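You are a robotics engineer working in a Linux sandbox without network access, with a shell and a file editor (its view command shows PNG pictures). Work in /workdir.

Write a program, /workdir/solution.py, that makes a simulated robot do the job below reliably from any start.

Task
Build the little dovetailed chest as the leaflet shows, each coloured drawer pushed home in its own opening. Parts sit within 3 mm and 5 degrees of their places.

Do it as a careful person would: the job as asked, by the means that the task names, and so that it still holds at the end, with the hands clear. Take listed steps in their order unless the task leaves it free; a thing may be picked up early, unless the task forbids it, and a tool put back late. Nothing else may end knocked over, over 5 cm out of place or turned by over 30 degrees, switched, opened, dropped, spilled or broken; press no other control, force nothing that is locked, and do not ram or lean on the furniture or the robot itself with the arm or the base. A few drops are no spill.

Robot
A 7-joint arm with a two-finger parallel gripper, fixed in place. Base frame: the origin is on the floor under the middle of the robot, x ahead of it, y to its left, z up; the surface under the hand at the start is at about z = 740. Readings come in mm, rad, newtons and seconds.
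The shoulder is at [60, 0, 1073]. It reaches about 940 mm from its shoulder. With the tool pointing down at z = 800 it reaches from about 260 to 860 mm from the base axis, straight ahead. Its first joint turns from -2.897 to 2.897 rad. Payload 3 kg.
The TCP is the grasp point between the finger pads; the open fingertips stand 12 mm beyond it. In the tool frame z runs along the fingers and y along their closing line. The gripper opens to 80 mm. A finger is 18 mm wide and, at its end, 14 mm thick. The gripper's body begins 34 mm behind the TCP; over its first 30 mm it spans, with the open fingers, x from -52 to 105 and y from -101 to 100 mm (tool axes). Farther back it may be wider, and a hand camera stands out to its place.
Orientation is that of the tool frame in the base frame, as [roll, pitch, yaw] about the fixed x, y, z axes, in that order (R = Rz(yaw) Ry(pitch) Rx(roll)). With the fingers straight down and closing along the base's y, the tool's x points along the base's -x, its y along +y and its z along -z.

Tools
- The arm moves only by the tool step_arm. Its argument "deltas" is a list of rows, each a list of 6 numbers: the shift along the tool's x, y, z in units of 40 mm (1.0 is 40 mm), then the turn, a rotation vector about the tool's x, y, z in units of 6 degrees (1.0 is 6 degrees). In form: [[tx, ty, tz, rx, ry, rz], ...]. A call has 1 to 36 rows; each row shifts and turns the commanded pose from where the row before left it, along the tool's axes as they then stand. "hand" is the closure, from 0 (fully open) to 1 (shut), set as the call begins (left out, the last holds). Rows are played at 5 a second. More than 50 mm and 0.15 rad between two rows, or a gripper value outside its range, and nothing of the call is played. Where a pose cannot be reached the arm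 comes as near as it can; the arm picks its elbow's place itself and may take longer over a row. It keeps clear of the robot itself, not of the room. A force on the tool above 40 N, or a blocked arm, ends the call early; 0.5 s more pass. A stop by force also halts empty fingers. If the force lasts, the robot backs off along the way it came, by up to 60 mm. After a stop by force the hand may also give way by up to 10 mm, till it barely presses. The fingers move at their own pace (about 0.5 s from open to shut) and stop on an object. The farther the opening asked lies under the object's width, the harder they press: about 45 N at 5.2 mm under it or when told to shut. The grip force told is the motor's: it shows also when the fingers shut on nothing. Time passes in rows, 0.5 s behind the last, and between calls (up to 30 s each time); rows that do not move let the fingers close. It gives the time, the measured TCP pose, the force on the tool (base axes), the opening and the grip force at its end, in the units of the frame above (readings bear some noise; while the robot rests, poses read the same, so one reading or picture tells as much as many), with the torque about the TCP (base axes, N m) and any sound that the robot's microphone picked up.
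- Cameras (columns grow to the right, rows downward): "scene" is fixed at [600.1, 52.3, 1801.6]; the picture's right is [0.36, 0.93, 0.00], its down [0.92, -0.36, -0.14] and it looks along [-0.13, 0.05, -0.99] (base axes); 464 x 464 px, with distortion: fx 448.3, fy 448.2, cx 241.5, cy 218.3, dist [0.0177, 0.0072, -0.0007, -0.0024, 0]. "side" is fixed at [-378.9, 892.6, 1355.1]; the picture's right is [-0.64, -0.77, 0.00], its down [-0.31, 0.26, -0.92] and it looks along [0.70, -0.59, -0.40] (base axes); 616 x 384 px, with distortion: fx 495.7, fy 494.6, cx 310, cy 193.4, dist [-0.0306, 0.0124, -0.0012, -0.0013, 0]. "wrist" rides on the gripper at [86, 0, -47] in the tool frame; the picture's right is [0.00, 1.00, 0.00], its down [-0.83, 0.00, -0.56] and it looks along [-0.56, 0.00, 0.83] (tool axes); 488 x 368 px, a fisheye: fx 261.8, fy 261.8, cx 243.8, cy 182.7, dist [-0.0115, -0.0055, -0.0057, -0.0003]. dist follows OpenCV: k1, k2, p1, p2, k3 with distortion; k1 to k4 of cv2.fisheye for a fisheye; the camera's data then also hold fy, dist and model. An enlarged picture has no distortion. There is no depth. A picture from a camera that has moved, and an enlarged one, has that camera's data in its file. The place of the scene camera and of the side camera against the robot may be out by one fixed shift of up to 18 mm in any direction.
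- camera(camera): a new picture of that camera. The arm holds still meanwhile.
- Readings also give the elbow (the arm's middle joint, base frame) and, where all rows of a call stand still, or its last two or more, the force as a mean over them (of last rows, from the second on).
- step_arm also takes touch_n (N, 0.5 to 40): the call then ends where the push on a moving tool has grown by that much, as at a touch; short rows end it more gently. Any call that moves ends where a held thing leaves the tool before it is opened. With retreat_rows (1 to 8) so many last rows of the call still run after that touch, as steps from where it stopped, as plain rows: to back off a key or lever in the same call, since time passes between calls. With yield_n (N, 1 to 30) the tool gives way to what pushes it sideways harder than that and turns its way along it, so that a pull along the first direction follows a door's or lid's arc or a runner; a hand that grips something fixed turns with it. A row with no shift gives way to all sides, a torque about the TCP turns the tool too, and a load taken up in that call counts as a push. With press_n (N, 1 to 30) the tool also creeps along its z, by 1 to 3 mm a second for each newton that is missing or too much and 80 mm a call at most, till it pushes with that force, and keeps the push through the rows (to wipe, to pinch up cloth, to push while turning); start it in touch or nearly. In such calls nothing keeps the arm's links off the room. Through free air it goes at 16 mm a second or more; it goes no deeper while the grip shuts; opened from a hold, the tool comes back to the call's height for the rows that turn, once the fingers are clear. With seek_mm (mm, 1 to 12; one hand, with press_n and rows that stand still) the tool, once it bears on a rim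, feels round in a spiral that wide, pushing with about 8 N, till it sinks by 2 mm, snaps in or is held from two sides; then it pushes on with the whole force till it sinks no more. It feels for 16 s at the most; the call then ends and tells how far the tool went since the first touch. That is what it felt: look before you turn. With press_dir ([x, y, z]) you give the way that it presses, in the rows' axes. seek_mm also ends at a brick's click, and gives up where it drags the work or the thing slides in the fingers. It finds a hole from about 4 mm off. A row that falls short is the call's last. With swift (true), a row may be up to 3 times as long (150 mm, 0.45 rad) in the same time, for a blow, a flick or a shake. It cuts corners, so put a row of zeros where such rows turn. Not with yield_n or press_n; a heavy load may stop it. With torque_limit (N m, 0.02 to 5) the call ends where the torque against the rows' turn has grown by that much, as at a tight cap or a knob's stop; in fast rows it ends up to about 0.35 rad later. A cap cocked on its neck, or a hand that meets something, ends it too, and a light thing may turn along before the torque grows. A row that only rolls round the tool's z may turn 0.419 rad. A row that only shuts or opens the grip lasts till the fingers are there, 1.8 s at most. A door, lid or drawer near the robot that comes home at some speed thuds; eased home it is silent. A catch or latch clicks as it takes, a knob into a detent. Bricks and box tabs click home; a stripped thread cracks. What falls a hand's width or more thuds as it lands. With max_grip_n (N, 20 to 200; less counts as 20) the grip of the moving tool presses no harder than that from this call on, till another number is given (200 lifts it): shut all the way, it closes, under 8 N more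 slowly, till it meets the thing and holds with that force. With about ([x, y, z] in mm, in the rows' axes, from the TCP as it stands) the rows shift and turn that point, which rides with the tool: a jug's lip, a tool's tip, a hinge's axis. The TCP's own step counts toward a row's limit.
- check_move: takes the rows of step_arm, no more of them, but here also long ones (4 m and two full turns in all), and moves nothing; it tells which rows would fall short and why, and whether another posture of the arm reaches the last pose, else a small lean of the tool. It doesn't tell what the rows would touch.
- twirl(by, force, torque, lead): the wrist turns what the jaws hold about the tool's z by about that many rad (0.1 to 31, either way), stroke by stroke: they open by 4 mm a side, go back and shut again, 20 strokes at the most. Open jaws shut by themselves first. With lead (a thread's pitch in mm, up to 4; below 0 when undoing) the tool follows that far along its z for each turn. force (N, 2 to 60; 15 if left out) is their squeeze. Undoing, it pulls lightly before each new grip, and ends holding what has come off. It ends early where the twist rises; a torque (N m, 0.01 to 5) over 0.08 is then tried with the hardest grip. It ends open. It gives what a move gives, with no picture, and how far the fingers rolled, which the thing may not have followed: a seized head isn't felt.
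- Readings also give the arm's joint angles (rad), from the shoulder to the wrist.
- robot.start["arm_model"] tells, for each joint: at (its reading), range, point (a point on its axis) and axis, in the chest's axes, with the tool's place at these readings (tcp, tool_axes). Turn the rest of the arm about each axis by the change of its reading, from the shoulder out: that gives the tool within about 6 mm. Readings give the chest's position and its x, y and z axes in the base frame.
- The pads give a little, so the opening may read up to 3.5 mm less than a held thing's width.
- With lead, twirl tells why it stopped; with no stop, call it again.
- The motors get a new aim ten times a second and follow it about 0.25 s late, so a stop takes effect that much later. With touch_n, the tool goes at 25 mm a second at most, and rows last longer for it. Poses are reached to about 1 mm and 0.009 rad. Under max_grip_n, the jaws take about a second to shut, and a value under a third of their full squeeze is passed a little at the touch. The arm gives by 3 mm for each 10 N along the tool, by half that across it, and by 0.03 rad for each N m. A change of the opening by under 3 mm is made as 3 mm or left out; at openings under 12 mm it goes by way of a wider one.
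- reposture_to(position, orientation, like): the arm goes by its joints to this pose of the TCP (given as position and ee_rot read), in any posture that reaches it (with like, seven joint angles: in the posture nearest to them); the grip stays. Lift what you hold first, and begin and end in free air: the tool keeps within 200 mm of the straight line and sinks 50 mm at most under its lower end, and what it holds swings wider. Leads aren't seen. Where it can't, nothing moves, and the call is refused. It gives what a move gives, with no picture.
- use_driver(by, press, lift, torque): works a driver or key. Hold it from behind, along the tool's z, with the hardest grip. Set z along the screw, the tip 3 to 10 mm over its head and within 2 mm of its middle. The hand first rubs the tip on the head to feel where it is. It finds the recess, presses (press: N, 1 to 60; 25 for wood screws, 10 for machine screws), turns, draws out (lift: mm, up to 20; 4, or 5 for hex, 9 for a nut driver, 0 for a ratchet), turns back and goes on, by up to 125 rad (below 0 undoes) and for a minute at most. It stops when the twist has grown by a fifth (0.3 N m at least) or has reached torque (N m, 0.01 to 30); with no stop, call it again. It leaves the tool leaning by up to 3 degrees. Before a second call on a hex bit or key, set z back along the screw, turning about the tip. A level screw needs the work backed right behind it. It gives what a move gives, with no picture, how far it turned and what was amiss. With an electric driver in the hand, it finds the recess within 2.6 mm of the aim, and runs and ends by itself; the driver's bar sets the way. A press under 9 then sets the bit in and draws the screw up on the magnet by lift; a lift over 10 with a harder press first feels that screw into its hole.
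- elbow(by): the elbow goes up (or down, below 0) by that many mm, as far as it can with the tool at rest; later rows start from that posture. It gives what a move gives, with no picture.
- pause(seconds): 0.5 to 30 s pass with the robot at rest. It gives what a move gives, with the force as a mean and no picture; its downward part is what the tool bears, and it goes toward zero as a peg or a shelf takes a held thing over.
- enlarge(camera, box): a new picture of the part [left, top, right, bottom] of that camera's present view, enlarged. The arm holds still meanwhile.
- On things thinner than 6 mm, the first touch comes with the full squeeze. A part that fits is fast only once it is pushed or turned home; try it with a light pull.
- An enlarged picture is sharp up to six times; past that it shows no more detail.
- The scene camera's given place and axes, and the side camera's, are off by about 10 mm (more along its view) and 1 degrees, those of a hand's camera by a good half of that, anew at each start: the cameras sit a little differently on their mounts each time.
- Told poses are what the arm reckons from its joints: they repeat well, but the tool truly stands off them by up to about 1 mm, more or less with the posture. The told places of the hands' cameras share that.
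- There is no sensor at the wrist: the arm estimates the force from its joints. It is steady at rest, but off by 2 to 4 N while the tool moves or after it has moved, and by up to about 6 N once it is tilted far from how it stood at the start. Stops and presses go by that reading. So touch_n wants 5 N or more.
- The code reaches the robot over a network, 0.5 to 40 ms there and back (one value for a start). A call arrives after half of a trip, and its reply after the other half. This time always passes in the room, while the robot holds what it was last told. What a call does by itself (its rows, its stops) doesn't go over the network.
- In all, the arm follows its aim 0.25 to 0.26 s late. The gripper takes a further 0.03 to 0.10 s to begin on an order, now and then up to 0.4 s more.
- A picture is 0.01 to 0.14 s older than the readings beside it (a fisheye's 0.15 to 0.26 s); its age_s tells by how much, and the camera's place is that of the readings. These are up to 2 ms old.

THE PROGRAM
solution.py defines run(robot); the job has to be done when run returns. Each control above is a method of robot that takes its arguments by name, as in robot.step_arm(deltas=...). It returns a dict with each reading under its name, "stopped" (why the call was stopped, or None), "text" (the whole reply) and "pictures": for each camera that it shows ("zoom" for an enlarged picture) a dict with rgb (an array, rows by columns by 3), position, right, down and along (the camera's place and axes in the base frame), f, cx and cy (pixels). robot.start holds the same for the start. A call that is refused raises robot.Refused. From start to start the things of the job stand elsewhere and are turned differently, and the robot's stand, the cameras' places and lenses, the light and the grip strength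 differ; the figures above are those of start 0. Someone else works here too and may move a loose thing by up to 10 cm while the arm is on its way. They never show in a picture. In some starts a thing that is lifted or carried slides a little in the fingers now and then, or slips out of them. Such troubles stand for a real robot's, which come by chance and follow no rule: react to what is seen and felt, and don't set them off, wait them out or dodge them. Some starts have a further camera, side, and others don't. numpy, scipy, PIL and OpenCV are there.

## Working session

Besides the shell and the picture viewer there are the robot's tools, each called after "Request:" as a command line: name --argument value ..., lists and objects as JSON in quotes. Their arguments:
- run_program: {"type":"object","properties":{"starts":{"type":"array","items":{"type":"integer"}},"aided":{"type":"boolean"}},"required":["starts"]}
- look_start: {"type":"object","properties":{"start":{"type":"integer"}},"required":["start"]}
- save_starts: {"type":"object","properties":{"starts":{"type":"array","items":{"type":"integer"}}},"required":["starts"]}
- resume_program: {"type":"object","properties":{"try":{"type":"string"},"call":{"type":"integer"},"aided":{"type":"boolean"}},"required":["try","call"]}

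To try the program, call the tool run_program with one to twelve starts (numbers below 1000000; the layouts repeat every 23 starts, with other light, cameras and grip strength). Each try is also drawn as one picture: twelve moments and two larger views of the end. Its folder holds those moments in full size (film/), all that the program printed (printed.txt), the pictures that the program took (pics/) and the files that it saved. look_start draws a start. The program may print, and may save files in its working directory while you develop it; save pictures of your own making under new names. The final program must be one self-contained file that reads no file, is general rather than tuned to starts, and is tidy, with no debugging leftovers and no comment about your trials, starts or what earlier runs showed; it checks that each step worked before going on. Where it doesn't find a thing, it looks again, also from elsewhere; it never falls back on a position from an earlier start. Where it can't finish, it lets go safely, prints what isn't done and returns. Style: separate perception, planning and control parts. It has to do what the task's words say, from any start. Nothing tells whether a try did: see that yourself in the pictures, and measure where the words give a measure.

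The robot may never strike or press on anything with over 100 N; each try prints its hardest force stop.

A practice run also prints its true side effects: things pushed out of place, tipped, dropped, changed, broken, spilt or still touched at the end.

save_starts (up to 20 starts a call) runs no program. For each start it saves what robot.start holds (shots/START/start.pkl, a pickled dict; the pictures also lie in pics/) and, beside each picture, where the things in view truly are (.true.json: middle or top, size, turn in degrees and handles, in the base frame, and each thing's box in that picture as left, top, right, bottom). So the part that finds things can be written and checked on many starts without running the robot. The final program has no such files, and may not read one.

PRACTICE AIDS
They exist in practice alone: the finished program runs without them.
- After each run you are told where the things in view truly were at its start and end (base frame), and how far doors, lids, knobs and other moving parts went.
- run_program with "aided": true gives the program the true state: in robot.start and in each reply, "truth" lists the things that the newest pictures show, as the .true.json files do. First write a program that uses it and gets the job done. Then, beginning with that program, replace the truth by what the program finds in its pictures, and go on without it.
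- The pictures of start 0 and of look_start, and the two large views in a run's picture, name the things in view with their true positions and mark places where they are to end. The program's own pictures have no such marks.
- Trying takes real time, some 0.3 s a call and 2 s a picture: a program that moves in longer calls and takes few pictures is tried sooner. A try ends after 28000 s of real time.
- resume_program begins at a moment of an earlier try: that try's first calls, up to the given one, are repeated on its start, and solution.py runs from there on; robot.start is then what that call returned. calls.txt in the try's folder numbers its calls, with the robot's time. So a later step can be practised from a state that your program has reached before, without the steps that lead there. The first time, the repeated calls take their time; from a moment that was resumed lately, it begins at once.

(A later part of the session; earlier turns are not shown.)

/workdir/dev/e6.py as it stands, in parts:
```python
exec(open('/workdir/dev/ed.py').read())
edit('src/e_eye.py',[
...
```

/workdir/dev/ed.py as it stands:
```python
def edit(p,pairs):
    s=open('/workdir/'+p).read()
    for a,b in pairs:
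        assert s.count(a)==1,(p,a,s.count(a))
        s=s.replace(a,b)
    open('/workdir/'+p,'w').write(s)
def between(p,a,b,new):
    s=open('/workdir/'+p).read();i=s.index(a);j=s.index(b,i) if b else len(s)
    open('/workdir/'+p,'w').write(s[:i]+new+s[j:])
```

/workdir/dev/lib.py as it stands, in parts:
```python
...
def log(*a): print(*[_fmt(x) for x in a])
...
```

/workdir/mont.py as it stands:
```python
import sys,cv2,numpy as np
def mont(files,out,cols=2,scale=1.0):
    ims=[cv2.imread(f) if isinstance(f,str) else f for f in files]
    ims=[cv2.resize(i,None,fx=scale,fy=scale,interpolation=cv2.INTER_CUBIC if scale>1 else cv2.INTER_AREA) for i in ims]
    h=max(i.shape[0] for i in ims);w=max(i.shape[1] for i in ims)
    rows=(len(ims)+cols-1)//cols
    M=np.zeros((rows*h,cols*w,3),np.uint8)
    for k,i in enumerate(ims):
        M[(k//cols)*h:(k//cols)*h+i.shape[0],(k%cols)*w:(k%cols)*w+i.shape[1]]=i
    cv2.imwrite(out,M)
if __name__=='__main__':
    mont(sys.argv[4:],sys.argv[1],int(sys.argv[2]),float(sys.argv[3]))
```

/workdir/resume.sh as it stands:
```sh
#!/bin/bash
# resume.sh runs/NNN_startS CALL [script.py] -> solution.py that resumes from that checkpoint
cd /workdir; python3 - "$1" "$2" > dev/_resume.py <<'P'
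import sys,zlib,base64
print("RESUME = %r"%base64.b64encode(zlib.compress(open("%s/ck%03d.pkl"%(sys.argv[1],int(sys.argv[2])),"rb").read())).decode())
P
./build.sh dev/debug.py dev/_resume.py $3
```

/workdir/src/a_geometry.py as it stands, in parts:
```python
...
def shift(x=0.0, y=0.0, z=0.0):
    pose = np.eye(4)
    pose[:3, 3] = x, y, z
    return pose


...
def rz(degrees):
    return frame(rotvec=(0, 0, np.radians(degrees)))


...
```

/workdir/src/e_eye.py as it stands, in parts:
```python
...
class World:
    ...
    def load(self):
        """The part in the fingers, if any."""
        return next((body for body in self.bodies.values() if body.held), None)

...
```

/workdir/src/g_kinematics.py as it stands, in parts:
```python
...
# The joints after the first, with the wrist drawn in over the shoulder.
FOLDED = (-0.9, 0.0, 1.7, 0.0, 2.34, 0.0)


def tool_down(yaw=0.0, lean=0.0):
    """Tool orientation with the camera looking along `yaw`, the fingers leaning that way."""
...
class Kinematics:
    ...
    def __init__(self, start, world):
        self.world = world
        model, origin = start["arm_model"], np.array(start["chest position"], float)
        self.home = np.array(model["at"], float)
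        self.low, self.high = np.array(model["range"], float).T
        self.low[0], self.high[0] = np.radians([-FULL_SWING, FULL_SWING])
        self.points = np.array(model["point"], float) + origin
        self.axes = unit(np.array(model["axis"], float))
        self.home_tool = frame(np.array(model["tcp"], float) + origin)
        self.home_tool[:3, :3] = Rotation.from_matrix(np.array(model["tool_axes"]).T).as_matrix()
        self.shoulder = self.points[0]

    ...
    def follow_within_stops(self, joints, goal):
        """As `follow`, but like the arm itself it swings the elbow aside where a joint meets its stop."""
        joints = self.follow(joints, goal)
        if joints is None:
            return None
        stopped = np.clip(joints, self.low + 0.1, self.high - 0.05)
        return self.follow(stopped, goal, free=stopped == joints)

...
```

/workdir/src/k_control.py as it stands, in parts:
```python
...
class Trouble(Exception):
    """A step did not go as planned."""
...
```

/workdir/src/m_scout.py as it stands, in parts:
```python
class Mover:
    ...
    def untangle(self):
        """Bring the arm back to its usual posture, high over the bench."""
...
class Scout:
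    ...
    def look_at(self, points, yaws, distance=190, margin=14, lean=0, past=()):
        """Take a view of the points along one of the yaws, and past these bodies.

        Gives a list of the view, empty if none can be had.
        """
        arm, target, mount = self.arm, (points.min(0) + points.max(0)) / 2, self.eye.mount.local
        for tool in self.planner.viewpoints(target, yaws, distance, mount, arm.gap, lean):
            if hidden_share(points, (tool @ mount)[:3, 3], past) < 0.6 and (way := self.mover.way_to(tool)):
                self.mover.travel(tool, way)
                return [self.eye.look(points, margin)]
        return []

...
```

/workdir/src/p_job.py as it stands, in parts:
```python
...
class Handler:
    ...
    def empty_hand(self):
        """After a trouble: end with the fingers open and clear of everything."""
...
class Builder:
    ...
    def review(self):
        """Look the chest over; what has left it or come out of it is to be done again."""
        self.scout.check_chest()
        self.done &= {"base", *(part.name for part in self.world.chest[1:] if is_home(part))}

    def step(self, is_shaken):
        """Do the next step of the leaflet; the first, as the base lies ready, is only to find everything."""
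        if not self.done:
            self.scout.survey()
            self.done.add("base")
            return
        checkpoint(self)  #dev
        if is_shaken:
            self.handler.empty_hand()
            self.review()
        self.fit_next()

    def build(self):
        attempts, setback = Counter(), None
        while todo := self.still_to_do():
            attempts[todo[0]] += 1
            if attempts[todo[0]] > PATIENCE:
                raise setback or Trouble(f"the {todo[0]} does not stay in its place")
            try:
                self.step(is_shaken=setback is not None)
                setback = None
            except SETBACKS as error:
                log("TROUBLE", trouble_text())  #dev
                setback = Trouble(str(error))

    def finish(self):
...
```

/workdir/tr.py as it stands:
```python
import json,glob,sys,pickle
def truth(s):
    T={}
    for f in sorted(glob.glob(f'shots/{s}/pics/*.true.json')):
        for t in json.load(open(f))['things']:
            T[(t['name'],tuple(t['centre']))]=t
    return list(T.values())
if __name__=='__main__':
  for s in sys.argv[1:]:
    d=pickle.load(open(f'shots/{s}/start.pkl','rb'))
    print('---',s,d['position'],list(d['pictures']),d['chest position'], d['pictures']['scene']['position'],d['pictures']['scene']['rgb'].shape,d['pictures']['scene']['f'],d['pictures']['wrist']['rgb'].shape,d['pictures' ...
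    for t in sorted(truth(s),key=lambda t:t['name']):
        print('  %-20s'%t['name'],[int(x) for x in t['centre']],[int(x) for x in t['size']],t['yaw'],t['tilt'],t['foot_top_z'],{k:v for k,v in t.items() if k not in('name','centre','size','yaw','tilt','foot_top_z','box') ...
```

```bash
cd /workdir && grep -E "TROUBLE|site|move chest|fell short|STOPPED|stage|checkpoint|slid " runs/065_start90009/log.txt | cut -c1-160; ls runs/064_start90009/pics | grep png | tail -32 | tr '\n' ' '; cat src/k_control*.py
```

```text
[51 148s] checkpoint 1
[81 183s] checkpoint 2
[81 183s] site cost 2.57
[81 183s] site [ 559.52 -128.62  752.97    0.      0.04    2.91]
[81 183s] move chest 17 17
[132 256s] checkpoint 3
[166 290s] checkpoint 4
[206 334s] checkpoint 5
[249 386s] checkpoint 6
[284 428s] checkpoint 7
[328 494s] checkpoint 8
[333 510s] stage yellow 56 [  0. -22.   6.] 31.29 [ 566.53 -272.09  758.      0.      0.    -28.4 ]
[386 593s] checkpoint 9
[428 661s] checkpoint 10
307_zoom.png 309_zoom.png 311_zoom.png 315_zoom.png 321_zoom.png 322_zoom.png 326_zoom.png 327_zoom.png 331_zoom.png 332_zoom.png 335_zoom.png 336_zoom.png 339_zoom.png 340_zoom.png 347_zoom.png 348_zoom.png 349_zoom.png 352_zoom.png 354_zoom.png 357_zoom.png 365_zoom.png 379_zoom.png 386_zoom.png 393_zoom.png 400_zoom.png 407_zoom.png 414_zoom.png 420_zoom.png 427_zoom.png 433_zoom.png 440_zoom.png 446_zoom.png 

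# ======================================================================================
# Control: the arm and the fingers
# ======================================================================================

class Trouble(Exception):
    """A step did not go as planned."""


class Arm:
    """Moves the tool through poses given in the base frame, and works the fingers.

    Rows count from the commanded pose, `aim`; the tool settles within about 1 mm of it.
    """

    def __init__(self, robot):
        self.robot, self.at_rest, self.held_width = robot, True, 0.0
        self.random = np.random.default_rng(0)
        self._note(robot.start)
        self.aim = self.pose

    def _note(self, reply):
        self.pose = frame(reply["position"])
        self.pose[:3, :3] = Rotation.from_euler("xyz", reply["ee_rot"]).as_matrix()
        self.joints = np.array(reply["joint angles"], float)
        self.force = np.array(reply["contact_force"], float)  #dev
        self.gap, self.stopped = reply["finger_gap"], reply["stopped"]
        self.text = reply["text"]  #dev

    def _call(self, control, **arguments):
        try:
            self._note(control(**arguments))
        except self.robot.Refused as refusal:
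            raise Trouble(str(refusal)) from refusal

    @property
    def has_dropped(self):
        return self.gap < self.held_width / 2

    def glide(self, poses, step=48.0, rest=0, **options):
        """Go through the poses in rows of `step` mm at most; False if the robot stopped early."""
        rows, aims = [], [self.aim]
        for goal in poses:
            start = aims[-1]
            distance, angle = gap_between(start, goal)
            count = int(np.ceil(max(distance / step, angle / 8.4) - 1e-4))
            aims += [blend(start, goal, (k + 1) / count) for k in range(count)]
        aims += aims[-1:] * (rest if len(aims) > 1 else max(rest, 1))
        for before, after in zip(aims, aims[1:]):
            six = twist(inv(before) @ after)
            rows.append([*(six[:3] / 40).tolist(), *(np.degrees(six[3:]) / 6).tolist()])
        for first in range(0, len(rows), 36):
            self._call(self.robot.step_arm, deltas=rows[first:first + 36], **options)
            self.aim = aims[min(first + 36, len(rows))]
            if self.stopped or "press_n" in options or not self.is_at(self.aim, 6.0):
                self.aim = self.pose
                break
        self.at_rest = rest >= 2 and not self.stopped
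        if self.has_dropped:
            raise Trouble("the part has slipped out of the fingers")
        return not self.stopped

    def reach(self, poses, **options):
        """As `glide` through free air, but it is trouble if the tool does not arrive."""
        if not (self.glide(poses, **options) and self.is_at(poses[-1], 6.0)):
            raise Trouble(self.stopped or "the arm fell short")
        self.relearn_aim()

    def relearn_aim(self):
        """With the tool free, its measured pose tells where the aim truly is."""
        distance, angle = gap_between(self.aim, self.pose)
        self.aim = blend(self.aim, self.pose, 0.8 if distance > 1.3 or angle > 0.7 else 0.3)

    def nudge(self, vector, **options):
        """Shift the aim by a vector, and nothing else."""
        return self.glide([frame(vector) @ self.aim], **options)

    def is_at(self, goal, within=4.0):
        distance, angle = gap_between(self.pose, goal)
        return distance < within and angle < 2.5

    def steady(self):
        if not self.at_rest:
            self.glide([], rest=2)

    def repose(self, goal, joints):
        self._call(self.robot.reposture_to, position=goal[:3, 3].tolist(), like=joints.tolist(),
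                   orientation=Rotation.from_matrix(goal[:3, :3]).as_euler("xyz").tolist())
        self.aim, self.at_rest = self.pose, False

    def fingers(self, gap):
        self.held_width = 0.0
        self.glide([], hand=float(np.clip(1 - gap / 80, 0, 1)))

    def clasp(self):
        """Shut the fingers, and from now on watch that what they hold stays in them."""
        self.fingers(0)
        self.held_width = self.gap

    def line_up(self, goal, tips, tolerances, tries=25):
        """Bring the points `tips` (tool frame) to where they would be with the tool at `goal`.

        `tolerances` are vectors, each the inverse of the miss allowed in its direction. The arm
        moves in coarse steps, so it is tried with slightly different aims till one lands well.
        """
        middle = tips.mean(0)
        for attempt in range(tries):
            miss = abs((moved(self.pose, tips) - moved(goal, tips)) @ tolerances.T).max()
            if miss < 1 + attempt / tries:
                break
            dither = self.random.normal(size=6) * np.r_[[0.15] * 3, [np.radians(0.2)] * 3]
            self.reach([goal @ about(middle, untwist(dither * bool(attempt)))], step=6.0)
        log("line up", attempt, miss)  #dev
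```

```bash
cd /workdir && awk -F'[[ ]' '$2>=328 && $2<=362' runs/065_start90009/log.txt | cut -c1-180; cat > solution.py <<'E'
def run(robot):
    s = robot.start
    print({k: s[k] for k in ("position", "ee_rot", "joint angles", "finger_gap", "stopped", "elbow") if k in s})
E
python3 mont.py v/m.png 3 0.9 runs/064_start90009/pics/{349,352,354,357,365,379}_zoom.png
```

```text
[328 494s] watch 0.79 0 [ 561.77 -132.15  753.1     1.6 ] 
[328 494s]   gone? red 0.66 215.56
[328 494s] inspect red [ 0.1   0.51 -0.12  0.19 -0.02  0.5 ]
[328 494s] checkpoint 8
[330 499s] locate yellow (0.75) [ 263.9  -191.77  765.72  -17.75    6.07  125.28]
[333 510s] locate yellow (0.74 0.82) [ 264.06 -192.62  766.14  -18.04    6.02  125.09]
[333 510s]   paint (0.37 0.83 0.37 0.38)
[333 510s] stage yellow 56 [  0. -22.   6.] 31.29 [ 566.53 -272.09  758.      0.      0.    -28.4 ]
[336 518s] hover yellow 0.79 (0.14 0.06)
[339 522s] grip yellow 56.00 [0.3 0.2 2.1]
[342 531s] set down [-0.1   0.1  -0.33  0.03 -0.14  0.06]
[345 536s] landed [-0.5  0.   5.9] [ 0.13  0.42  0.23  0.18 -0.16 -0.03]
[350 542s] locate yellow (0.75) [ 566.88 -272.31  757.62    0.35   -0.13  -28.13]
[350 542s]   paint (0.32 0.68 0.32 0.32)
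[350 542s] grasp yellow 0.00 [  0. -23.  11.] 18.00
[353 550s] hover yellow 0.81 (0.54 0.41)
[356 554s] grip yellow 56.00 [ 0. -1.  0.]
[360 557s] watch 0.88 0.80 [ 561.59 -132.05  753.2     1.59] [-0.49  0.08 -0.07 -0.05  0.13  0.22]
```

Request:
resume_program --try "064_start90009" --call 335

```text
start 90009: the program ran to its end; ended at 554 s after 0 calls; force stops 0; side effects: none; picture: runs/066_start90009/film.png
truly, at the start (base frame, mm): chest base middle [590.0, -219.0, 753.0], turned -27.0 degrees; chest side middle [866.0, 52.0, 803.0], turned 40.0 degrees; chest side middle [817.0, 11.0, 803.0], turned -140.0 degrees; chest back panel middle [769.0, 90.0, 791.0], turned -140.0 degrees; chest divider middle [620.0, 79.0, 772.0], turned -140.0 degrees; chest shelf middle [748.0, 219.0, 772.0], turned 24.0 degrees; chest top middle [746.0, -93.0, 768.0], turned 119.0 degrees; red brad drawer middle [367.0, -451.0, 769.0], turned 172.0 degrees; yellow brad drawer middle [264.0, -193.0, 766.0], turned 126.0 degrees; blue brad drawer middle [210.0, -360.0, 766.0], turned 14.0 degrees; green brad drawer middle [428.0, -330.0, 769.0], turned -135.0 degrees; drawer board middle [344.0, -320.0, 745.0], turned -135.0 degrees
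truly, at the end (base frame, mm): chest base middle [561.0, -134.0, 753.0], turned 2.0 degrees; chest side middle [495.0, -137.0, 806.0], turned -178.0 degrees; chest side middle [627.0, -131.0, 806.0], turned 2.0 degrees; chest back panel middle [560.0, -94.0, 806.0], turned -178.0 degrees; chest divider middle [562.0, -139.0, 782.0], turned -178.0 degrees; chest shelf middle [562.0, -138.0, 824.0], turned 2.0 degrees; chest top middle [561.0, -134.0, 863.0], turned 2.0 degrees; red brad drawer middle [531.0, -147.0, 784.0], turned 2.0 degrees; yellow brad drawer middle [568.0, -273.0, 758.0], turned -27.0 degrees; blue brad drawer middle [210.0, -360.0, 766.0], turned 14.0 degrees; green brad drawer middle [428.0, -330.0, 769.0], turned -135.0 degrees; drawer board middle [344.0, -320.0, 745.0], turned -135.0 degrees; chest leaflet middle [796.0, -342.0, 873.0], turned -138.0 degrees; carcase board middle [736.0, 60.0, 751.0], turned -140.0 degrees
{'position': [547.8, -312.5, 803.8], 'ee_rot': [3.142, -0.529, 1.091], 'joint angles': [-2.859, -1.119, 1.979, 1.906, 1.522, 1.518, 0.527], 'finger_gap': 70.0, 'stopped': None, 'elbow': [368.0, 10.1, 1180.8]}
```

View /workdir/v/m.png

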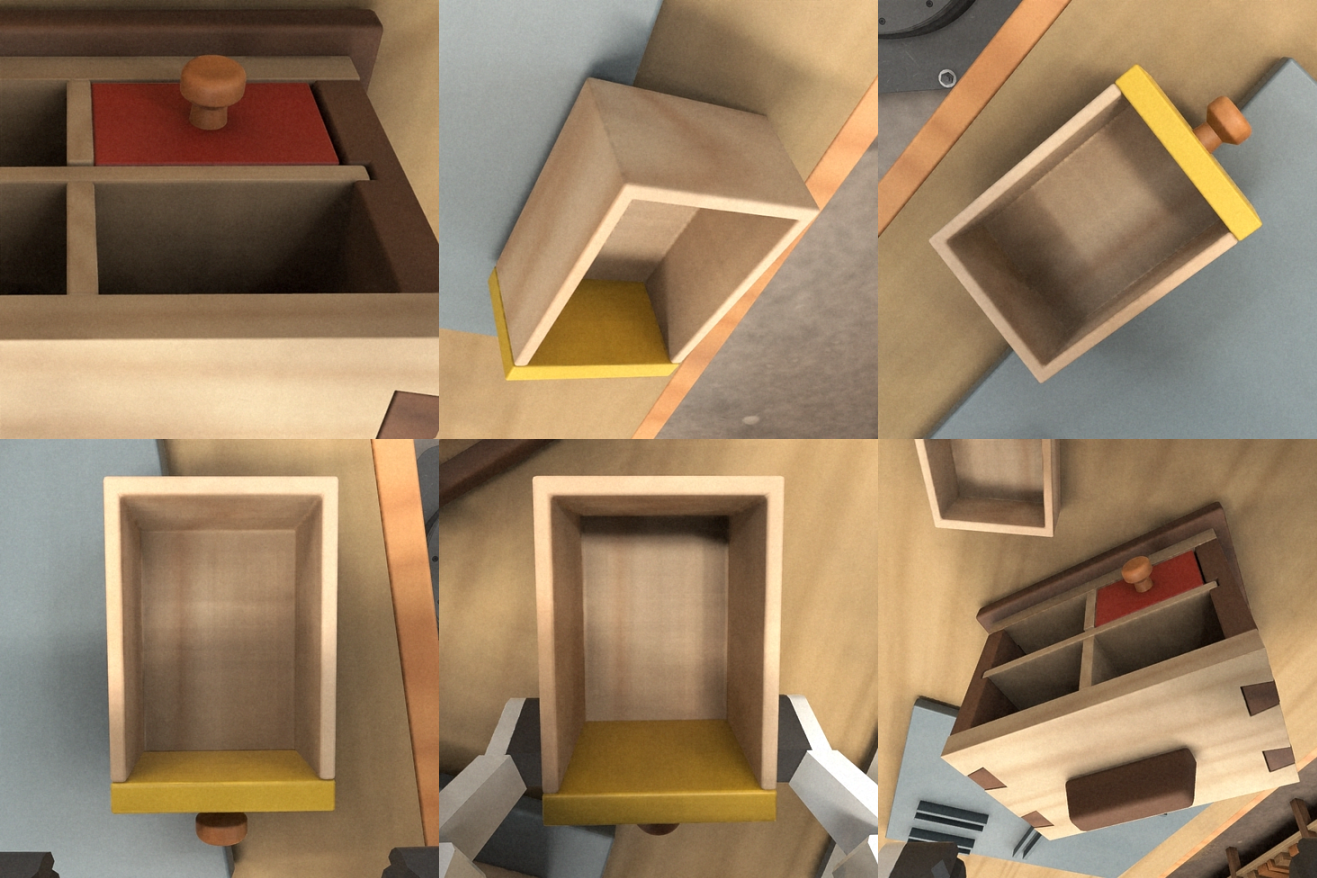

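Request:
resume_program --try "064_start90009" --call 326

```text
start 90009: the program ran to its end; ended at 536 s after 0 calls; force stops 0; side effects: chest yellow is still touched; picture: runs/067_start90009/film.png
truly, at the start (base frame, mm): chest base middle [590.0, -219.0, 753.0], turned -27.0 degrees; chest side middle [866.0, 52.0, 803.0], turned 40.0 degrees; chest side middle [817.0, 11.0, 803.0], turned -140.0 degrees; chest back panel middle [769.0, 90.0, 791.0], turned -140.0 degrees; chest divider middle [620.0, 79.0, 772.0], turned -140.0 degrees; chest shelf middle [748.0, 219.0, 772.0], turned 24.0 degrees; chest top middle [746.0, -93.0, 768.0], turned 119.0 degrees; red brad drawer middle [367.0, -451.0, 769.0], turned 172.0 degrees; yellow brad drawer middle [264.0, -193.0, 766.0], turned 126.0 degrees; blue brad drawer middle [210.0, -360.0, 766.0], turned 14.0 degrees; green brad drawer middle [428.0, -330.0, 769.0], turned -135.0 degrees; drawer board middle [344.0, -320.0, 745.0], turned -135.0 degrees
truly, at the end (base frame, mm): chest base middle [561.0, -134.0, 753.0], turned 2.0 degrees; chest side middle [495.0, -137.0, 806.0], turned -178.0 degrees; chest side middle [627.0, -131.0, 806.0], turned 2.0 degrees; chest back panel middle [560.0, -94.0, 806.0], turned -178.0 degrees; chest divider middle [562.0, -139.0, 782.0], turned -178.0 degrees; chest shelf middle [562.0, -138.0, 824.0], turned 2.0 degrees; chest top middle [561.0, -134.0, 863.0], turned 2.0 degrees; red brad drawer middle [531.0, -147.0, 784.0], turned 2.0 degrees; yellow brad drawer middle [264.0, -193.0, 796.0], turned 126.0 degrees; blue brad drawer middle [210.0, -360.0, 766.0], turned 14.0 degrees; green brad drawer middle [428.0, -330.0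, 769.0], turned -135.0 degrees; drawer board middle [344.0, -320.0, 745.0], turned -135.0 degrees
{'position': [280.8, -179.2, 802.5], 'ee_rot': [-2.848, -0.463, -2.655], 'joint angles': [-1.97, -0.644, 2.026, 2.997, 0.684, 0.182, -1.19], 'finger_gap': 56.0, 'stopped': None, 'elbow': [213.0, 173.1, 1303.9]}
```

```bash
cd /workdir && grep -h "fell short" runs/05[5-9]*/log.txt runs/06[0-5]*/log.txt | cut -c1-140 | tail -20; cat dev/lib.py
```

```text
[487 847s] fell short True (362.76 97.58) [ 0.98 -0.19  0.09  2.1   0.02  1.22 -0.8 ]
[489 850s] fell short True (362.80 97.46) [ 0.98 -0.19  0.09  2.1   0.02  1.22 -0.8 ]
[504 872s] fell short True (156.99 23.01) [ 1.09  0.41  0.    1.92 -0.2   0.71  1.  ]
[506 878s] fell short True (363.22 97.54) [ 0.99 -0.19  0.08  2.1   0.01  1.22 -0.8 ]
[508 881s] fell short True (363.10 97.44) [ 0.99 -0.19  0.08  2.1   0.01  1.22 -0.8 ]
[523 903s] fell short True (156.48 23.10) [ 1.08  0.41  0.01  1.92 -0.21  0.7   1.  ]
[525 909s] fell short True (362.91 97.15) [ 1.04 -0.19  0.02  2.1   0.01  1.23 -0.79]
[527 912s] fell short True (362.78 97.05) [ 1.04 -0.18  0.02  2.1   0.01  1.23 -0.79]
[542 933s] fell short True (157.69 23.21) [ 1.08  0.41  0.01  1.92 -0.2   0.71  1.  ]
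[544 939s] fell short True (362.85 97.31) [ 0.98 -0.19  0.08  2.1   0.02  1.23 -0.8 ]
[546 942s] fell short True (362.83 97.21) [ 0.98 -0.18  0.08  2.1   0.02  1.23 -0.8 ]
[561 964s] fell short True (156.63 22.98) [ 1.1   0.41 -0.01  1.92 -0.2   0.7   1.  ]
[563 970s] fell short True (362.86 97.07) [ 1.   -0.19  0.07  2.1   0.02  1.23 -0.79]
[565 974s] fell short True (362.82 96.96) [ 1.   -0.19  0.07  2.1   0.02  1.23 -0.79]
[580 998s] fell short True (157.16 23.03) [ 1.08  0.41  0.01  1.92 -0.21  0.71  1.01]
[582 1004s] fell short True (363.45 97.61) [ 1.04 -0.18  0.02  2.1   0.    1.23 -0.79]
[584 1007s] fell short True (363.20 97.51) [ 1.04 -0.18  0.02  2.1   0.    1.23 -0.79]
[599 1029s] fell short True (157.16 23.10) [ 1.09  0.41 -0.    1.92 -0.2   0.7   1.  ]
[601 1035s] fell short True (362.84 97.29) [ 0.99 -0.19  0.08  2.1   0.02  1.23 -0.8 ]
[603 1038s] fell short True (362.76 97.17) [ 0.99 -0.19  0.08  2.1   0.02  1.23 -0.8 ]
import glob,sys,pickle,json,time
sys.path.insert(0,'/workdir')
for _f in sorted(glob.glob('/workdir/src/[a-s]_*.py')):
    exec(compile(open(_f).read(),_f,'exec'))
from tr import truth
from mont import mont
np.set_printoptions(precision=2,suppress=True,linewidth=170)
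def start_of(s): return pickle.load(open(f'/workdir/shots/{s}/start.pkl','rb'))
NAMES={'chest base':'base','chest back panel':'back','chest divider':'divider','chest shelf':'shelf','chest top':'top','red brad drawer':'red','yellow brad drawer':'yellow','blue brad drawer':'blue','green brad drawer':'green','chest leaflet':'leaflet'}
def true_bodies(things):
    out={}
    for t in things:
        n=NAMES.get(t['name'],t['name']);P=shift(*t['centre'])@rz(t['yaw'])
        if n=='chest side':
            n='left side' if t['tilt']>90 else 'right side'
            if t['tilt']>90: P=P@rx(180)
        if n=='carcase board': P[2,3]=745.5
        out[n]=Body(n,PARTS[n][0] if n in PARTS else FIXTURES[n],P);out[n].tilt=t['tilt']%180
    return out
def told_mount(pic,tool):
    C=frame(pic['position']);C[:3,:3]=Rotation.from_matrix(np.array([pic['right'],pic['down'],pic['along']]).T).as_matrix()
    return inv(tool)@C
def survey_of(s):
    st,L=pickle.load(open(glob.glob(f'/workdir/runs/01[23]_start{s}/survey.pkl')[0],'rb'))
    m=Node(told_mount(L[0][1],L[0][0]),(5,5,5,.7,.7,.7))
    return st,[View(z,P,80,m) for P,z in L],m
SURVEYS=list(range(18))+[19,21]
def overlay(view,bodies,others=(),k=2):
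    im=cv2.resize(np.clip(view.image,0,255).astype(np.uint8)[...,::-1],None,fx=k,fy=k,interpolation=cv2.INTER_CUBIC)
    for b in bodies:
        P=view.pose_of(b);c=view.open_edges(b.shape,P);c=c[view.shows(moved(P,b.shape.edge_points[c]),[o for o in (*bodies,*others) if o is not b])]
        if not len(c): continue
        pts,px,al=view.lines(b.shape,P,c);o,s,n=view.nearest_edges(px,al,2,np.full(len(c),4.))
        for u,oo,ss in zip(px,o,s): cv2.circle(im,tuple(((u*k+(k-1)/2)*16).astype(int)),10,(0,255,0) if ss>.3 and abs(oo)<1 else (255,0,255),-1,cv2.LINE_AA,4)
    return im
def plan_view(bodies,K,extra=(),k=.6):
    im=np.full((int(1000*k),int(1500*k),3),255,np.uint8)
    px=lambda p:(np.c_[750-p[:,1],1000-p[:,0]]*k).astype(np.int32)
    cv2.circle(im,tuple(px(K.shoulder[None])[0]),8,(0,0,0),-1)
    col={'red':(0,0,255),'yellow':(0,200,255),'blue':(255,0,0),'green':(0,160,0)}
    for b in bodies:
        for so in b.shape.solids: cv2.polylines(im,[cv2.convexHull(px(moved(b.pose,so.corners)))],True,col.get(b.name,(90,90,90)),1)
        cv2.putText(im,b.name[:5],tuple(px(b.pose[None,:3,3])[0]),0,.35,(0,0,0))
    for v,P in extra:
        for so in v.solids: cv2.polylines(im,[cv2.convexHull(px(moved(P,so.corners)))],True,(255,0,255),1)
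    return im
_src=open('/workdir/dev/debug.py').read()
exec(_src[:_src.index('class Counted')]+_src[_src.index('def snapshot'):_src.index('RESUME = None')])
def log(*a): print(*[_fmt(x) for x in a])
def show(*a): pass
class Stub: pass
def load_view(run,call):
    st=pickle.load(open(f'/workdir/runs/{run}/v{call:03d}.pkl','rb'));b=Stub();b.world=World();b.eye=Eye.__new__(Eye);b.eye.mount=Node(np.eye(4),(5,5,5,.7,.7,.7));restore(b,st)
    v=View({**st['lens'],'rgb':cv2.imdecode(st['png'],1)[...,::-1]},st['tool'],round(st['gap']),b.eye.mount);v.call=call
    return v,b.world,b.eye
def calls_of(run): return sorted(int(f.split('/v')[-1][:-4]) for f in glob.glob(f'/workdir/runs/{run}/v[0-9]*.pkl'))
def load_ck(run,call):
    st=pickle.load(open(f'/workdir/runs/{run}/ck{call:03d}.pkl','rb'));b=Stub();b.world=World();b.eye=Eye.__new__(Eye);b.eye.mount=Node(np.eye(4),(5,5,5,.7,.7,.7));restore(b,st)
    b.planner=Planner(Kinematics(st['start'],b.world),b.world);return b
def case(run,call):
    v,w,e=load_view(run,call);b=Stub();b.world,b.eye,b.view=w,e,v
    b.planner=Planner(Kinematics(pickle.load(open(sorted(glob.glob(f'/workdir/runs/{run}/ck*'))[0],'rb'))['start'],w),w);return b
```

```bash
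cd /workdir && cat > /tmp/e.py <<'E'
exec(open('dev/ed.py').read())
import glob
g=lambda p: glob.glob('src/'+p+'*.py')[0]
edit(g('g_'),[
('''        self.low, self.high = np.array(model["range"], float).T
''','''        self.stops = np.array(model["range"], float).T
        self.low, self.high = self.stops.copy()
'''),
('''        stopped = np.clip(joints, self.low + 0.1, self.high - 0.05)
''','''        stopped = np.clip(joints, self.stops[0] + 0.1, self.stops[1] - 0.05)
'''),
('''FOLDED = (-0.9, 0.0, 1.7, 0.0, 2.34, 0.0)
''','''FOLDED = (-0.9, 0.0, 1.7, 0.0, 2.34, 0.0)
# The turn of the upper arm (rad) from which the elbow counts as swung aside.
TWISTED = 1.2
'''),
])
edit(g('m_'),[
('''        arm, target, mount = self.arm, (points.min(0) + points.max(0)) / 2, self.eye.mount.local
''','''        arm, target, mount = self.arm, (points.min(0) + points.max(0)) / 2, self.eye.mount.local
        if abs(arm.joints[2]) > TWISTED:
            log("twisted", arm.joints)  #dev
            self.mover.untangle()
'''),
])
edit(g('p_'),[
('''    def step(self, is_shaken):
        """Do the next step of the leaflet; the first, as the base lies ready, is only to find everything."""
''','''    def step(self, failures):
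        """Do the next step of the leaflet, after so many failures in a row.

        As the base lies ready, the first step is only to find everything.
        """
'''),
('''        if is_shaken:
            self.handler.empty_hand()
            self.review()
''','''        if failures:
            self.handler.empty_hand()
            if failures > 1:
                self.mover.untangle()
            self.review()
'''),
('''        attempts, setback = Counter(), None
''','''        attempts, setbacks = Counter(), []
'''),
('''                raise setback or Trouble(f"the {todo[0]} does not stay in its place")
''','''                raise Trouble(setbacks[-1] if setbacks else f"the {todo[0]} does not stay in its place")
'''),
('''                self.step(is_shaken=setback is not None)
                setback = None
''','''                self.step(len(setbacks))
                setbacks.clear()
'''),
('''                setback = Trouble(str(error))
''','''                setbacks.append(str(error))
'''),
])
E
python3 /tmp/e.py; cat dev/s_review.py
# checkpoint for the failed try: world of 065 with the yellow drawer at its staged place
cat > /tmp/ck.py <<'E'
exec(open('dev/lib.py').read())
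st=pickle.load(open('runs/065_start90009/ck328.pkl','rb'))
B=[]
for name,local,prior,spread,held,parent in st['bodies']:
    if name=='yellow': local=prior=shift(568,-273,758)@rz(-27)
    B.append((name,local,prior,spread,held,parent))
st['bodies']=B; st['calls']=335
pickle.dump(st,open('runs/064_start90009/ck335.pkl','wb'))
E
python3 /tmp/ck.py && ./resume.sh runs/064_start90009 335
```

```text
def SCRIPT(b):
    b.review()
    full = b.still_to_do
    b.still_to_do = lambda: [] if "top" in b.done and len(b.done) == 7 else full()
    b.build()
```

Request:
resume_program --try "064_start90009" --call 335

```text
start 90009: the program ran to its end; ended at 768 s after 139 calls; force stops 0; side effects: none; picture: runs/068_start90009/film.png
truly, at the start (base frame, mm): chest base middle [590.0, -219.0, 753.0], turned -27.0 degrees; chest side middle [866.0, 52.0, 803.0], turned 40.0 degrees; chest side middle [817.0, 11.0, 803.0], turned -140.0 degrees; chest back panel middle [769.0, 90.0, 791.0], turned -140.0 degrees; chest divider middle [620.0, 79.0, 772.0], turned -140.0 degrees; chest shelf middle [748.0, 219.0, 772.0], turned 24.0 degrees; chest top middle [746.0, -93.0, 768.0], turned 119.0 degrees; red brad drawer middle [367.0, -451.0, 769.0], turned 172.0 degrees; yellow brad drawer middle [264.0, -193.0, 766.0], turned 126.0 degrees; blue brad drawer middle [210.0, -360.0, 766.0], turned 14.0 degrees; green brad drawer middle [428.0, -330.0, 769.0], turned -135.0 degrees; drawer board middle [344.0, -320.0, 745.0], turned -135.0 degrees
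truly, at the end (base frame, mm): chest base middle [561.0, -134.0, 753.0], turned 2.0 degrees; chest side middle [495.0, -136.0, 806.0], turned -178.0 degrees; chest side middle [627.0, -131.0, 806.0], turned 3.0 degrees; chest back panel middle [560.0, -94.0, 806.0], turned -178.0 degrees; chest divider middle [561.0, -139.0, 782.0], turned -178.0 degrees; chest shelf middle [562.0, -138.0, 824.0], turned 2.0 degrees; chest top middle [561.0, -134.0, 863.0], turned 2.0 degrees; red brad drawer middle [530.0, -147.0, 784.0], turned 2.0 degrees; yellow brad drawer middle [593.0, -144.0, 784.0], turned 2.0 degrees; blue brad drawer middle [530.0, -146.0, 827.0], turned 2.0 degrees; green brad drawer middle [594.0, -144.0, 827.0], turned 2.0 degrees; chest leaflet middle [796.0, -342.0, 873.0], turned -138.0 degrees; drawer board middle [344.0, -320.0, 745.0], turned -135.0 degrees; carcase board middle [736.0, 60.0, 751.0], turned -140.0 degrees
```

```bash
cd /workdir && grep -E "twisted|TROUBLE|fell" runs/068_start90009/log.txt | cut -c1-150; for s in 90002 90004 90005 90010; do echo == $s; ls runs/064_start$s; awk '{ $1="";$2="";$3=""; print}' runs/064_start$s/calls.txt | sort | uniq -c; done; head -5 runs/064_start90010/calls.txt
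```

```text
[335 0s] twisted [-2.86 -1.12  1.98  1.91  1.52  1.52  0.53]
[465 749s] twisted [-1.66  0.33  1.23  2.31 -0.21  0.73 -1.46]
== 90002
calls.txt
film
film.png
pics
printed.txt
solution.py
    204    enlarge
      1    reposture_to
    343    step_arm
== 90004
calls.txt
film
film.png
pics
printed.txt
solution.py
    220    enlarge
      1    reposture_to
    364    step_arm
== 90005
calls.txt
film
film.png
pics
printed.txt
solution.py
    243    enlarge
      1    reposture_to
    433    step_arm
== 90010
calls.txt
film
film.png
pics
printed.txt
solution.py
    193    enlarge
      1    reposture_to
    320    step_arm
1 1.1 s step_arm
2 3.6 s step_arm
3 4.7 s step_arm
4 8.7 s reposture_to
5 10.8 s step_arm
```

View /workdir/runs/064_start90010/film.png

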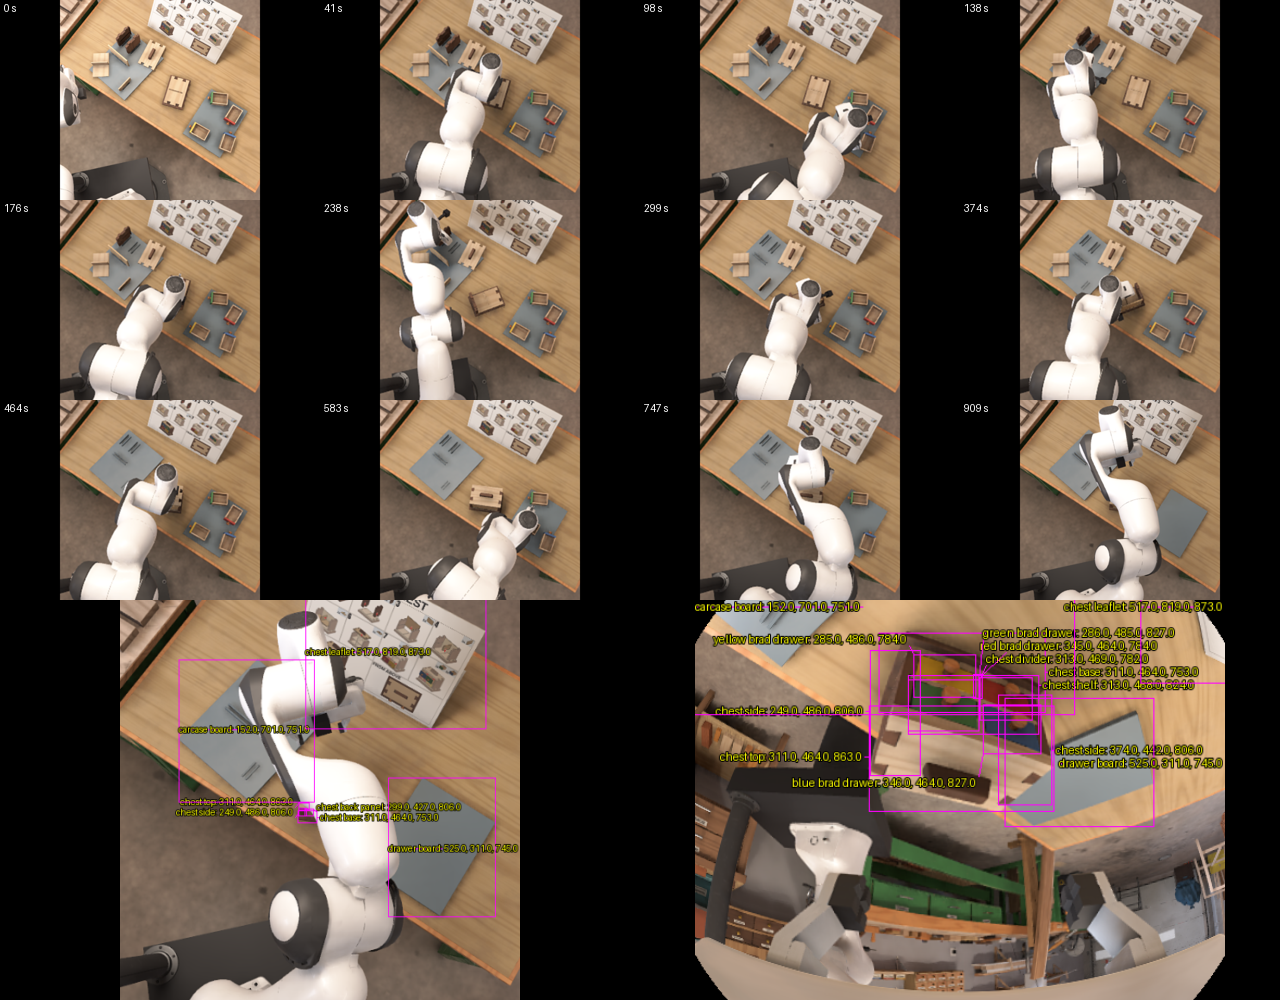

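```bash
cd /workdir && cat > dev/seq.py <<'E'
import sys
L=[l.split() for l in open(sys.argv[1]+'/calls.txt')]
a,b=(int(sys.argv[2]),int(sys.argv[3])) if len(sys.argv)>2 else (0,9999)
t=0;out=''
for n,tt,_,k,*r in L:
    n=int(n);tt=float(tt)
    if a<=n<=b:
        if n%20==0: out+='\n[%d %.0fs] '%(n,tt)
        out+=('e' if k=='enlarge' else 'R' if k[0]=='r' else '%.1f'%(tt-t))+' '
    t=tt
print(out)
E
python3 dev/seq.py runs/064_start90010; cat runs/064_start90010/pics/$(ls runs/064_start90010/pics | grep json | sed -n 20p)
```

```text
1.1 2.5 1.1 R 2.1 e 2.7 e 2.7 e 2.7 e 2.7 e 18.9 e 3.1 e 4.2 
[20 48s] e 5.0 e 4.0 e 33.2 e 3.8 e 4.1 e 4.4 e 4.9 e 2.7 e 6.7 e 9.8 
[40 127s] e 6.3 e 5.3 e 3.0 e 3.8 e 3.6 e 4.6 e 2.4 2.2 e 0.9 1.5 0.9 1.1 
[60 166s] 3.9 e e 1.4 1.3 0.9 e e 1.5 1.7 e e 1.7 e e 1.2 1.5 e e 16.7 
[80 200s] 5.8 e 0.8 1.5 0.9 4.2 1.1 1.7 e 4.4 e 7.9 e 2.3 7.9 5.3 e 0.8 1.5 0.9 
[100 243s] 1.1 6.6 e e 2.3 1.3 0.9 e e 2.8 0.7 0.7 1.7 e e 1.8 e e 1.2 1.5 
[120 264s] e e 3.1 e 1.3 2.1 e 0.7 1.5 0.9 1.3 4.4 e e 2.2 1.3 0.9 e e 2.1 
[140 287s] 0.7 0.7 0.7 0.7 0.7 0.7 1.7 e e 3.3 e e 3.1 e e 3.4 e e 2.3 1.5 
[160 306s] e e 2.8 e 1.2 7.7 e 0.8 1.5 0.9 1.1 4.9 e e 1.7 1.3 0.9 e e 1.7 
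[180 333s] 0.7 0.7 1.7 e e 1.5 e e 1.2 1.8 e e 6.0 e 8.1 1.5 e 7.3 7.9 1.3 
[200 372s] e 1.9 1.5 0.9 2.3 0.9 1.5 e 4.1 e 1.5 2.9 e 1.0 1.5 0.9 1.3 5.4 e e 
[220 404s] 4.1 1.3 0.9 e e 4.0 0.7 2.3 e e 4.8 e e 5.3 e e 3.3 1.5 e e 
[240 430s] 2.4 e 3.6 e 6.1 e 1.4 2.8 e 0.8 1.5 0.9 1.1 8.5 4.2 e e 2.9 1.3 0.9 
[260 466s] e e 2.8 0.7 0.7 0.7 0.7 0.8 0.6 0.8 0.7 0.7 1.7 e e 1.9 0.9 e e 2.5 
[280 484s] 1.5 e e 7.7 e 3.2 e 4.9 e 1.7 5.8 e 0.8 1.5 1.4 1.3 8.4 2.1 e e 
[300 527s] 4.4 1.3 0.9 e e 2.2 0.7 0.7 0.7 0.7 0.7 0.7 2.3 e e 5.2 e e 3.7 1.7 
[320 549s] e e 4.5 3.3 3.9 1.3 1.1 2.6 e e e 6.3 e 2.8 8.0 0.7 e 1.9 0.9 1.3 
[340 588s] 0.9 8.0 6.3 e 3.6 e 6.4 e 1.4 0.9 1.1 0.7 2.4 e 3.6 e 4.6 e 4.7 e 
[360 639s] 6.8 e 32.3 e 5.5 e 3.6 e 1.6 5.9 e 0.8 1.5 1.4 1.3 8.6 3.9 e e 2.0 
[380 709s] 1.3 0.9 e e 3.2 0.8 2.3 e e 5.1 e e 3.3 1.7 e e 2.7 3.7 3.9 1.3 
[400 739s] 1.1 3.1 e e e 4.9 4.1 1.5 1.3 1.1 3.1 e e e 6.4 e 1.6 2.8 e 0.8 
[420 771s] 1.5 1.4 1.1 4.4 e e 3.3 1.3 0.9 e e 3.6 0.7 0.7 0.7 0.7 0.7 2.3 e e 
[440 799s] 5.6 e e 4.5 e e 2.1 1.7 e e 1.5 3.1 2.9 1.3 1.1 2.8 e e e 5.3 
[460 825s] e 1.5 7.9 0.8 e 0.9 1.5 1.4 1.3 8.6 1.3 e e 2.9 1.3 0.9 e e 3.3 0.7 
[480 860s] 0.7 0.8 0.6 0.8 2.3 e e 5.3 e e 4.2 e e 2.2 1.5 e e 1.5 3.8 2.7 
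[500 887s] 1.3 1.3 3.5 e e e 6.4 e 3.7 e 3.3 0.9 1.1 0.7 1.3 
{"position": [103.1, 786.6, 948.5], "right": [0.0496, 0.9988, 0.0007], "down": [0.8253, -0.0414, 0.5633], "along": [0.5626, -0.0273, -0.8263], "f": 653.7, "cx": 267.1, "cy": 227.9, "age_s": 0.196}
```

```bash
cd /workdir && cat > dev/picsat.py <<'E'
import sys,glob,subprocess
run=sys.argv[1]
calls=[int(l.split()[0]) for l in open(run+'/calls.txt') if 'enlarge' in l]
pics=sorted(glob.glob(run+'/pics/*_zoom.png'))
assert len(calls)==len(pics),(len(calls),len(pics))
a,b=int(sys.argv[2]),int(sys.argv[3])
sel=[(c,p) for c,p in zip(calls,pics) if a<=c<=b]
print([c for c,_ in sel])
subprocess.run(['python3','mont.py','v/m.png',sys.argv[4] if len(sys.argv)>4 else '5',sys.argv[5] if len(sys.argv)>5 else '0.55']+[p for _,p in sel])
E
python3 dev/picsat.py runs/064_start90010 330 372
```

```text
[330, 332, 336, 343, 345, 347, 353, 355, 357, 359, 361, 363, 365, 367, 370]
```

View /workdir/v/m.png

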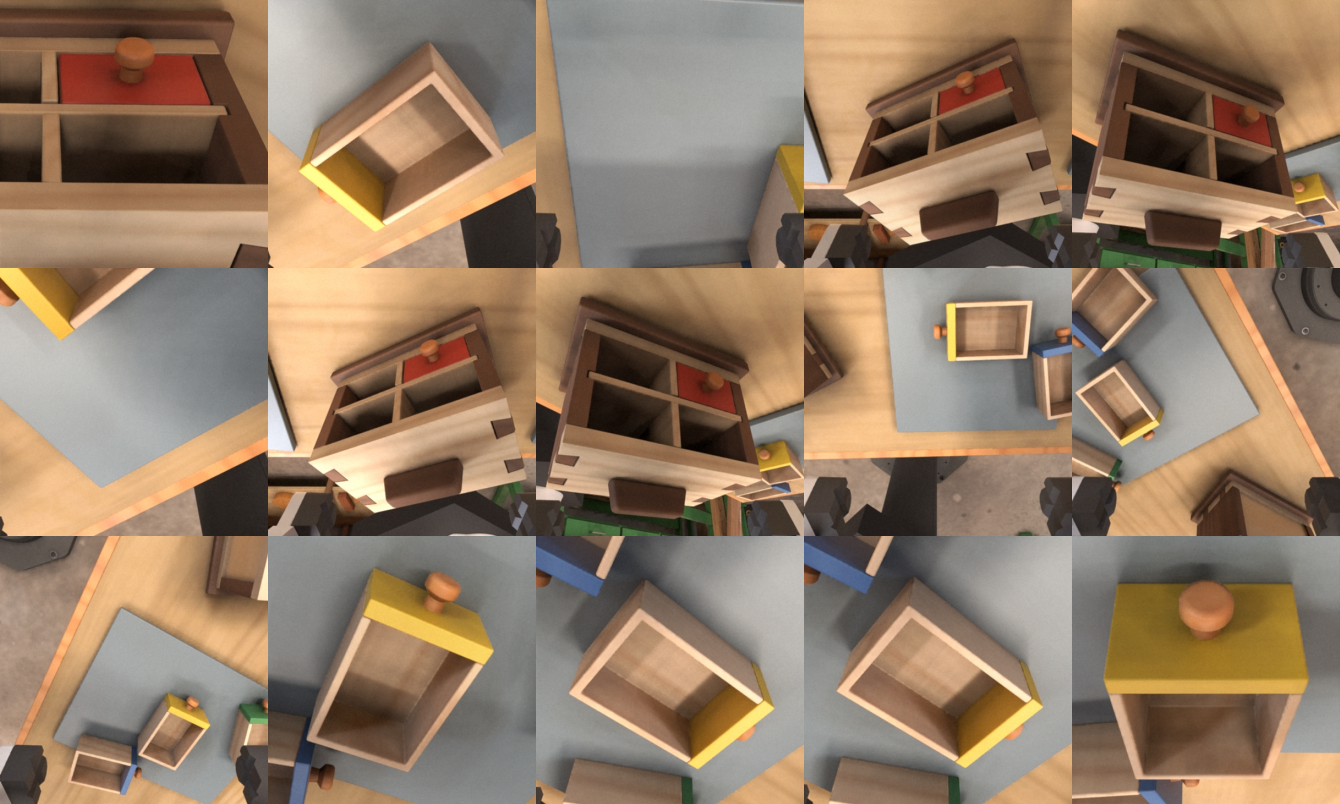

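```bash
cd /workdir && cat > solution.py <<'E'
def run(robot):
    s = robot.start
    print({k: s[k] for k in ("position", "ee_rot", "joint angles", "finger_gap", "stopped", "contact_force") if k in s})
E
cp solution.py dev/peek.py
```

```text
(no output)
```

Request:
resume_program --try "064_start90010" --call 335

```text
start 90010: the program ran to its end; ended at 584 s after 0 calls; force stops 1, the hardest at 40 N; side effects: none; picture: runs/069_start90010/film.png
truly, at the start (base frame, mm): chest base middle [371.0, 499.0, 753.0], turned -119.0 degrees; chest side middle [168.0, 830.0, 803.0], turned 127.0 degrees; chest side middle [206.0, 779.0, 803.0], turned -53.0 degrees; chest back panel middle [123.0, 736.0, 791.0], turned -53.0 degrees; chest divider middle [125.0, 587.0, 772.0], turned -53.0 degrees; chest shelf middle [22.0, 721.0, 772.0], turned -100.0 degrees; chest top middle [290.0, 719.0, 768.0], turned 52.0 degrees; red brad drawer middle [609.0, 320.0, 769.0], turned -45.0 degrees; yellow brad drawer middle [429.0, 285.0, 769.0], turned -132.0 degrees; blue brad drawer middle [555.0, 209.0, 769.0], turned 146.0 degrees; green brad drawer middle [560.0, 419.0, 769.0], turned -109.0 degrees
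truly, at the end (base frame, mm): chest base middle [312.0, 465.0, 753.0], turned 160.0 degrees; chest side middle [374.0, 442.0, 806.0], turned -20.0 degrees; chest side middle [249.0, 487.0, 806.0], turned 160.0 degrees; chest back panel middle [299.0, 427.0, 806.0], turned -20.0 degrees; chest divider middle [313.0, 470.0, 782.0], turned -20.0 degrees; chest shelf middle [313.0, 469.0, 824.0], turned -20.0 degrees; chest top middle [311.0, 465.0, 863.0], turned 160.0 degrees; red brad drawer middle [346.0, 464.0, 784.0], turned 160.0 degrees; yellow brad drawer middle [520.0, 312.0, 769.0], turned -134.0 degrees; blue brad drawer middle [555.0, 209.0, 769.0], turned 146.0 degrees; green brad drawer middle [560.0, 419.0, 769.0], turned -109.0 degrees; drawer board middle [525.0, 311.0, 745.0], turned -45.0 degrees
{'position': [429.3, 285.0, 820.7], 'ee_rot': [-3.134, 0.007, 2.403], 'joint angles': [0.742, 0.269, -0.077, 2.501, 0.033, 0.377, 1.375], 'finger_gap': 70.1, 'stopped': None, 'contact_force': [-1.8, 0.2, -0.1]}
```

Request:
resume_program --try "064_start90010" --call 204

```text
start 90010: the program ran to its end; ended at 379 s after 0 calls; force stops 1, the hardest at 40 N; side effects: chest side b is still touched; picture: runs/070_start90010/film.png
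truly, at the start (base frame, mm): chest base middle [371.0, 499.0, 753.0], turned -119.0 degrees; chest side middle [168.0, 830.0, 803.0], turned 127.0 degrees; chest side middle [206.0, 779.0, 803.0], turned -53.0 degrees; chest back panel middle [123.0, 736.0, 791.0], turned -53.0 degrees; chest divider middle [125.0, 587.0, 772.0], turned -53.0 degrees; chest shelf middle [22.0, 721.0, 772.0], turned -100.0 degrees; chest top middle [290.0, 719.0, 768.0], turned 52.0 degrees; red brad drawer middle [609.0, 320.0, 769.0], turned -45.0 degrees; yellow brad drawer middle [429.0, 285.0, 769.0], turned -132.0 degrees; blue brad drawer middle [555.0, 209.0, 769.0], turned 146.0 degrees; green brad drawer middle [560.0, 419.0, 769.0], turned -109.0 degrees
truly, at the end (base frame, mm): chest base middle [312.0, 465.0, 753.0], turned 161.0 degrees; chest side middle [374.0, 444.0, 806.0], turned -19.0 degrees; chest side middle [250.0, 487.0, 806.0], turned 159.0 degrees; chest back panel middle [299.0, 428.0, 806.0], turned -19.0 degrees; chest divider middle [313.0, 471.0, 782.0], turned -20.0 degrees; chest shelf middle [22.0, 721.0, 772.0], turned -100.0 degrees; chest top middle [290.0, 719.0, 768.0], turned 52.0 degrees; red brad drawer middle [609.0, 320.0, 769.0], turned -45.0 degrees; yellow brad drawer middle [429.0, 285.0, 769.0], turned -132.0 degrees; blue brad drawer middle [555.0, 209.0, 769.0], turned 146.0 degrees; green brad drawer middle [560.0, 419.0, 769.0], turned -109.0 degrees; carcase board middle [152.0, 701.0, 751.0], turned -53.0 degrees; drawer board middle [525.0, 311.0, 745.0], turned -45.0 degrees; chest leaflet middle [517.0, 819.0, 873.0], turned -44.0 degrees
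{'position': [250.5, 487.8, 832.1], 'ee_rot': [3.138, -0.003, -1.931], 'joint angles': [1.358, 0.354, -0.15, 2.311, 0.119, 0.489, -0.098], 'finger_gap': 12.1, 'stopped': None, 'contact_force': [-2.0, 0.3, 0.3]}
```

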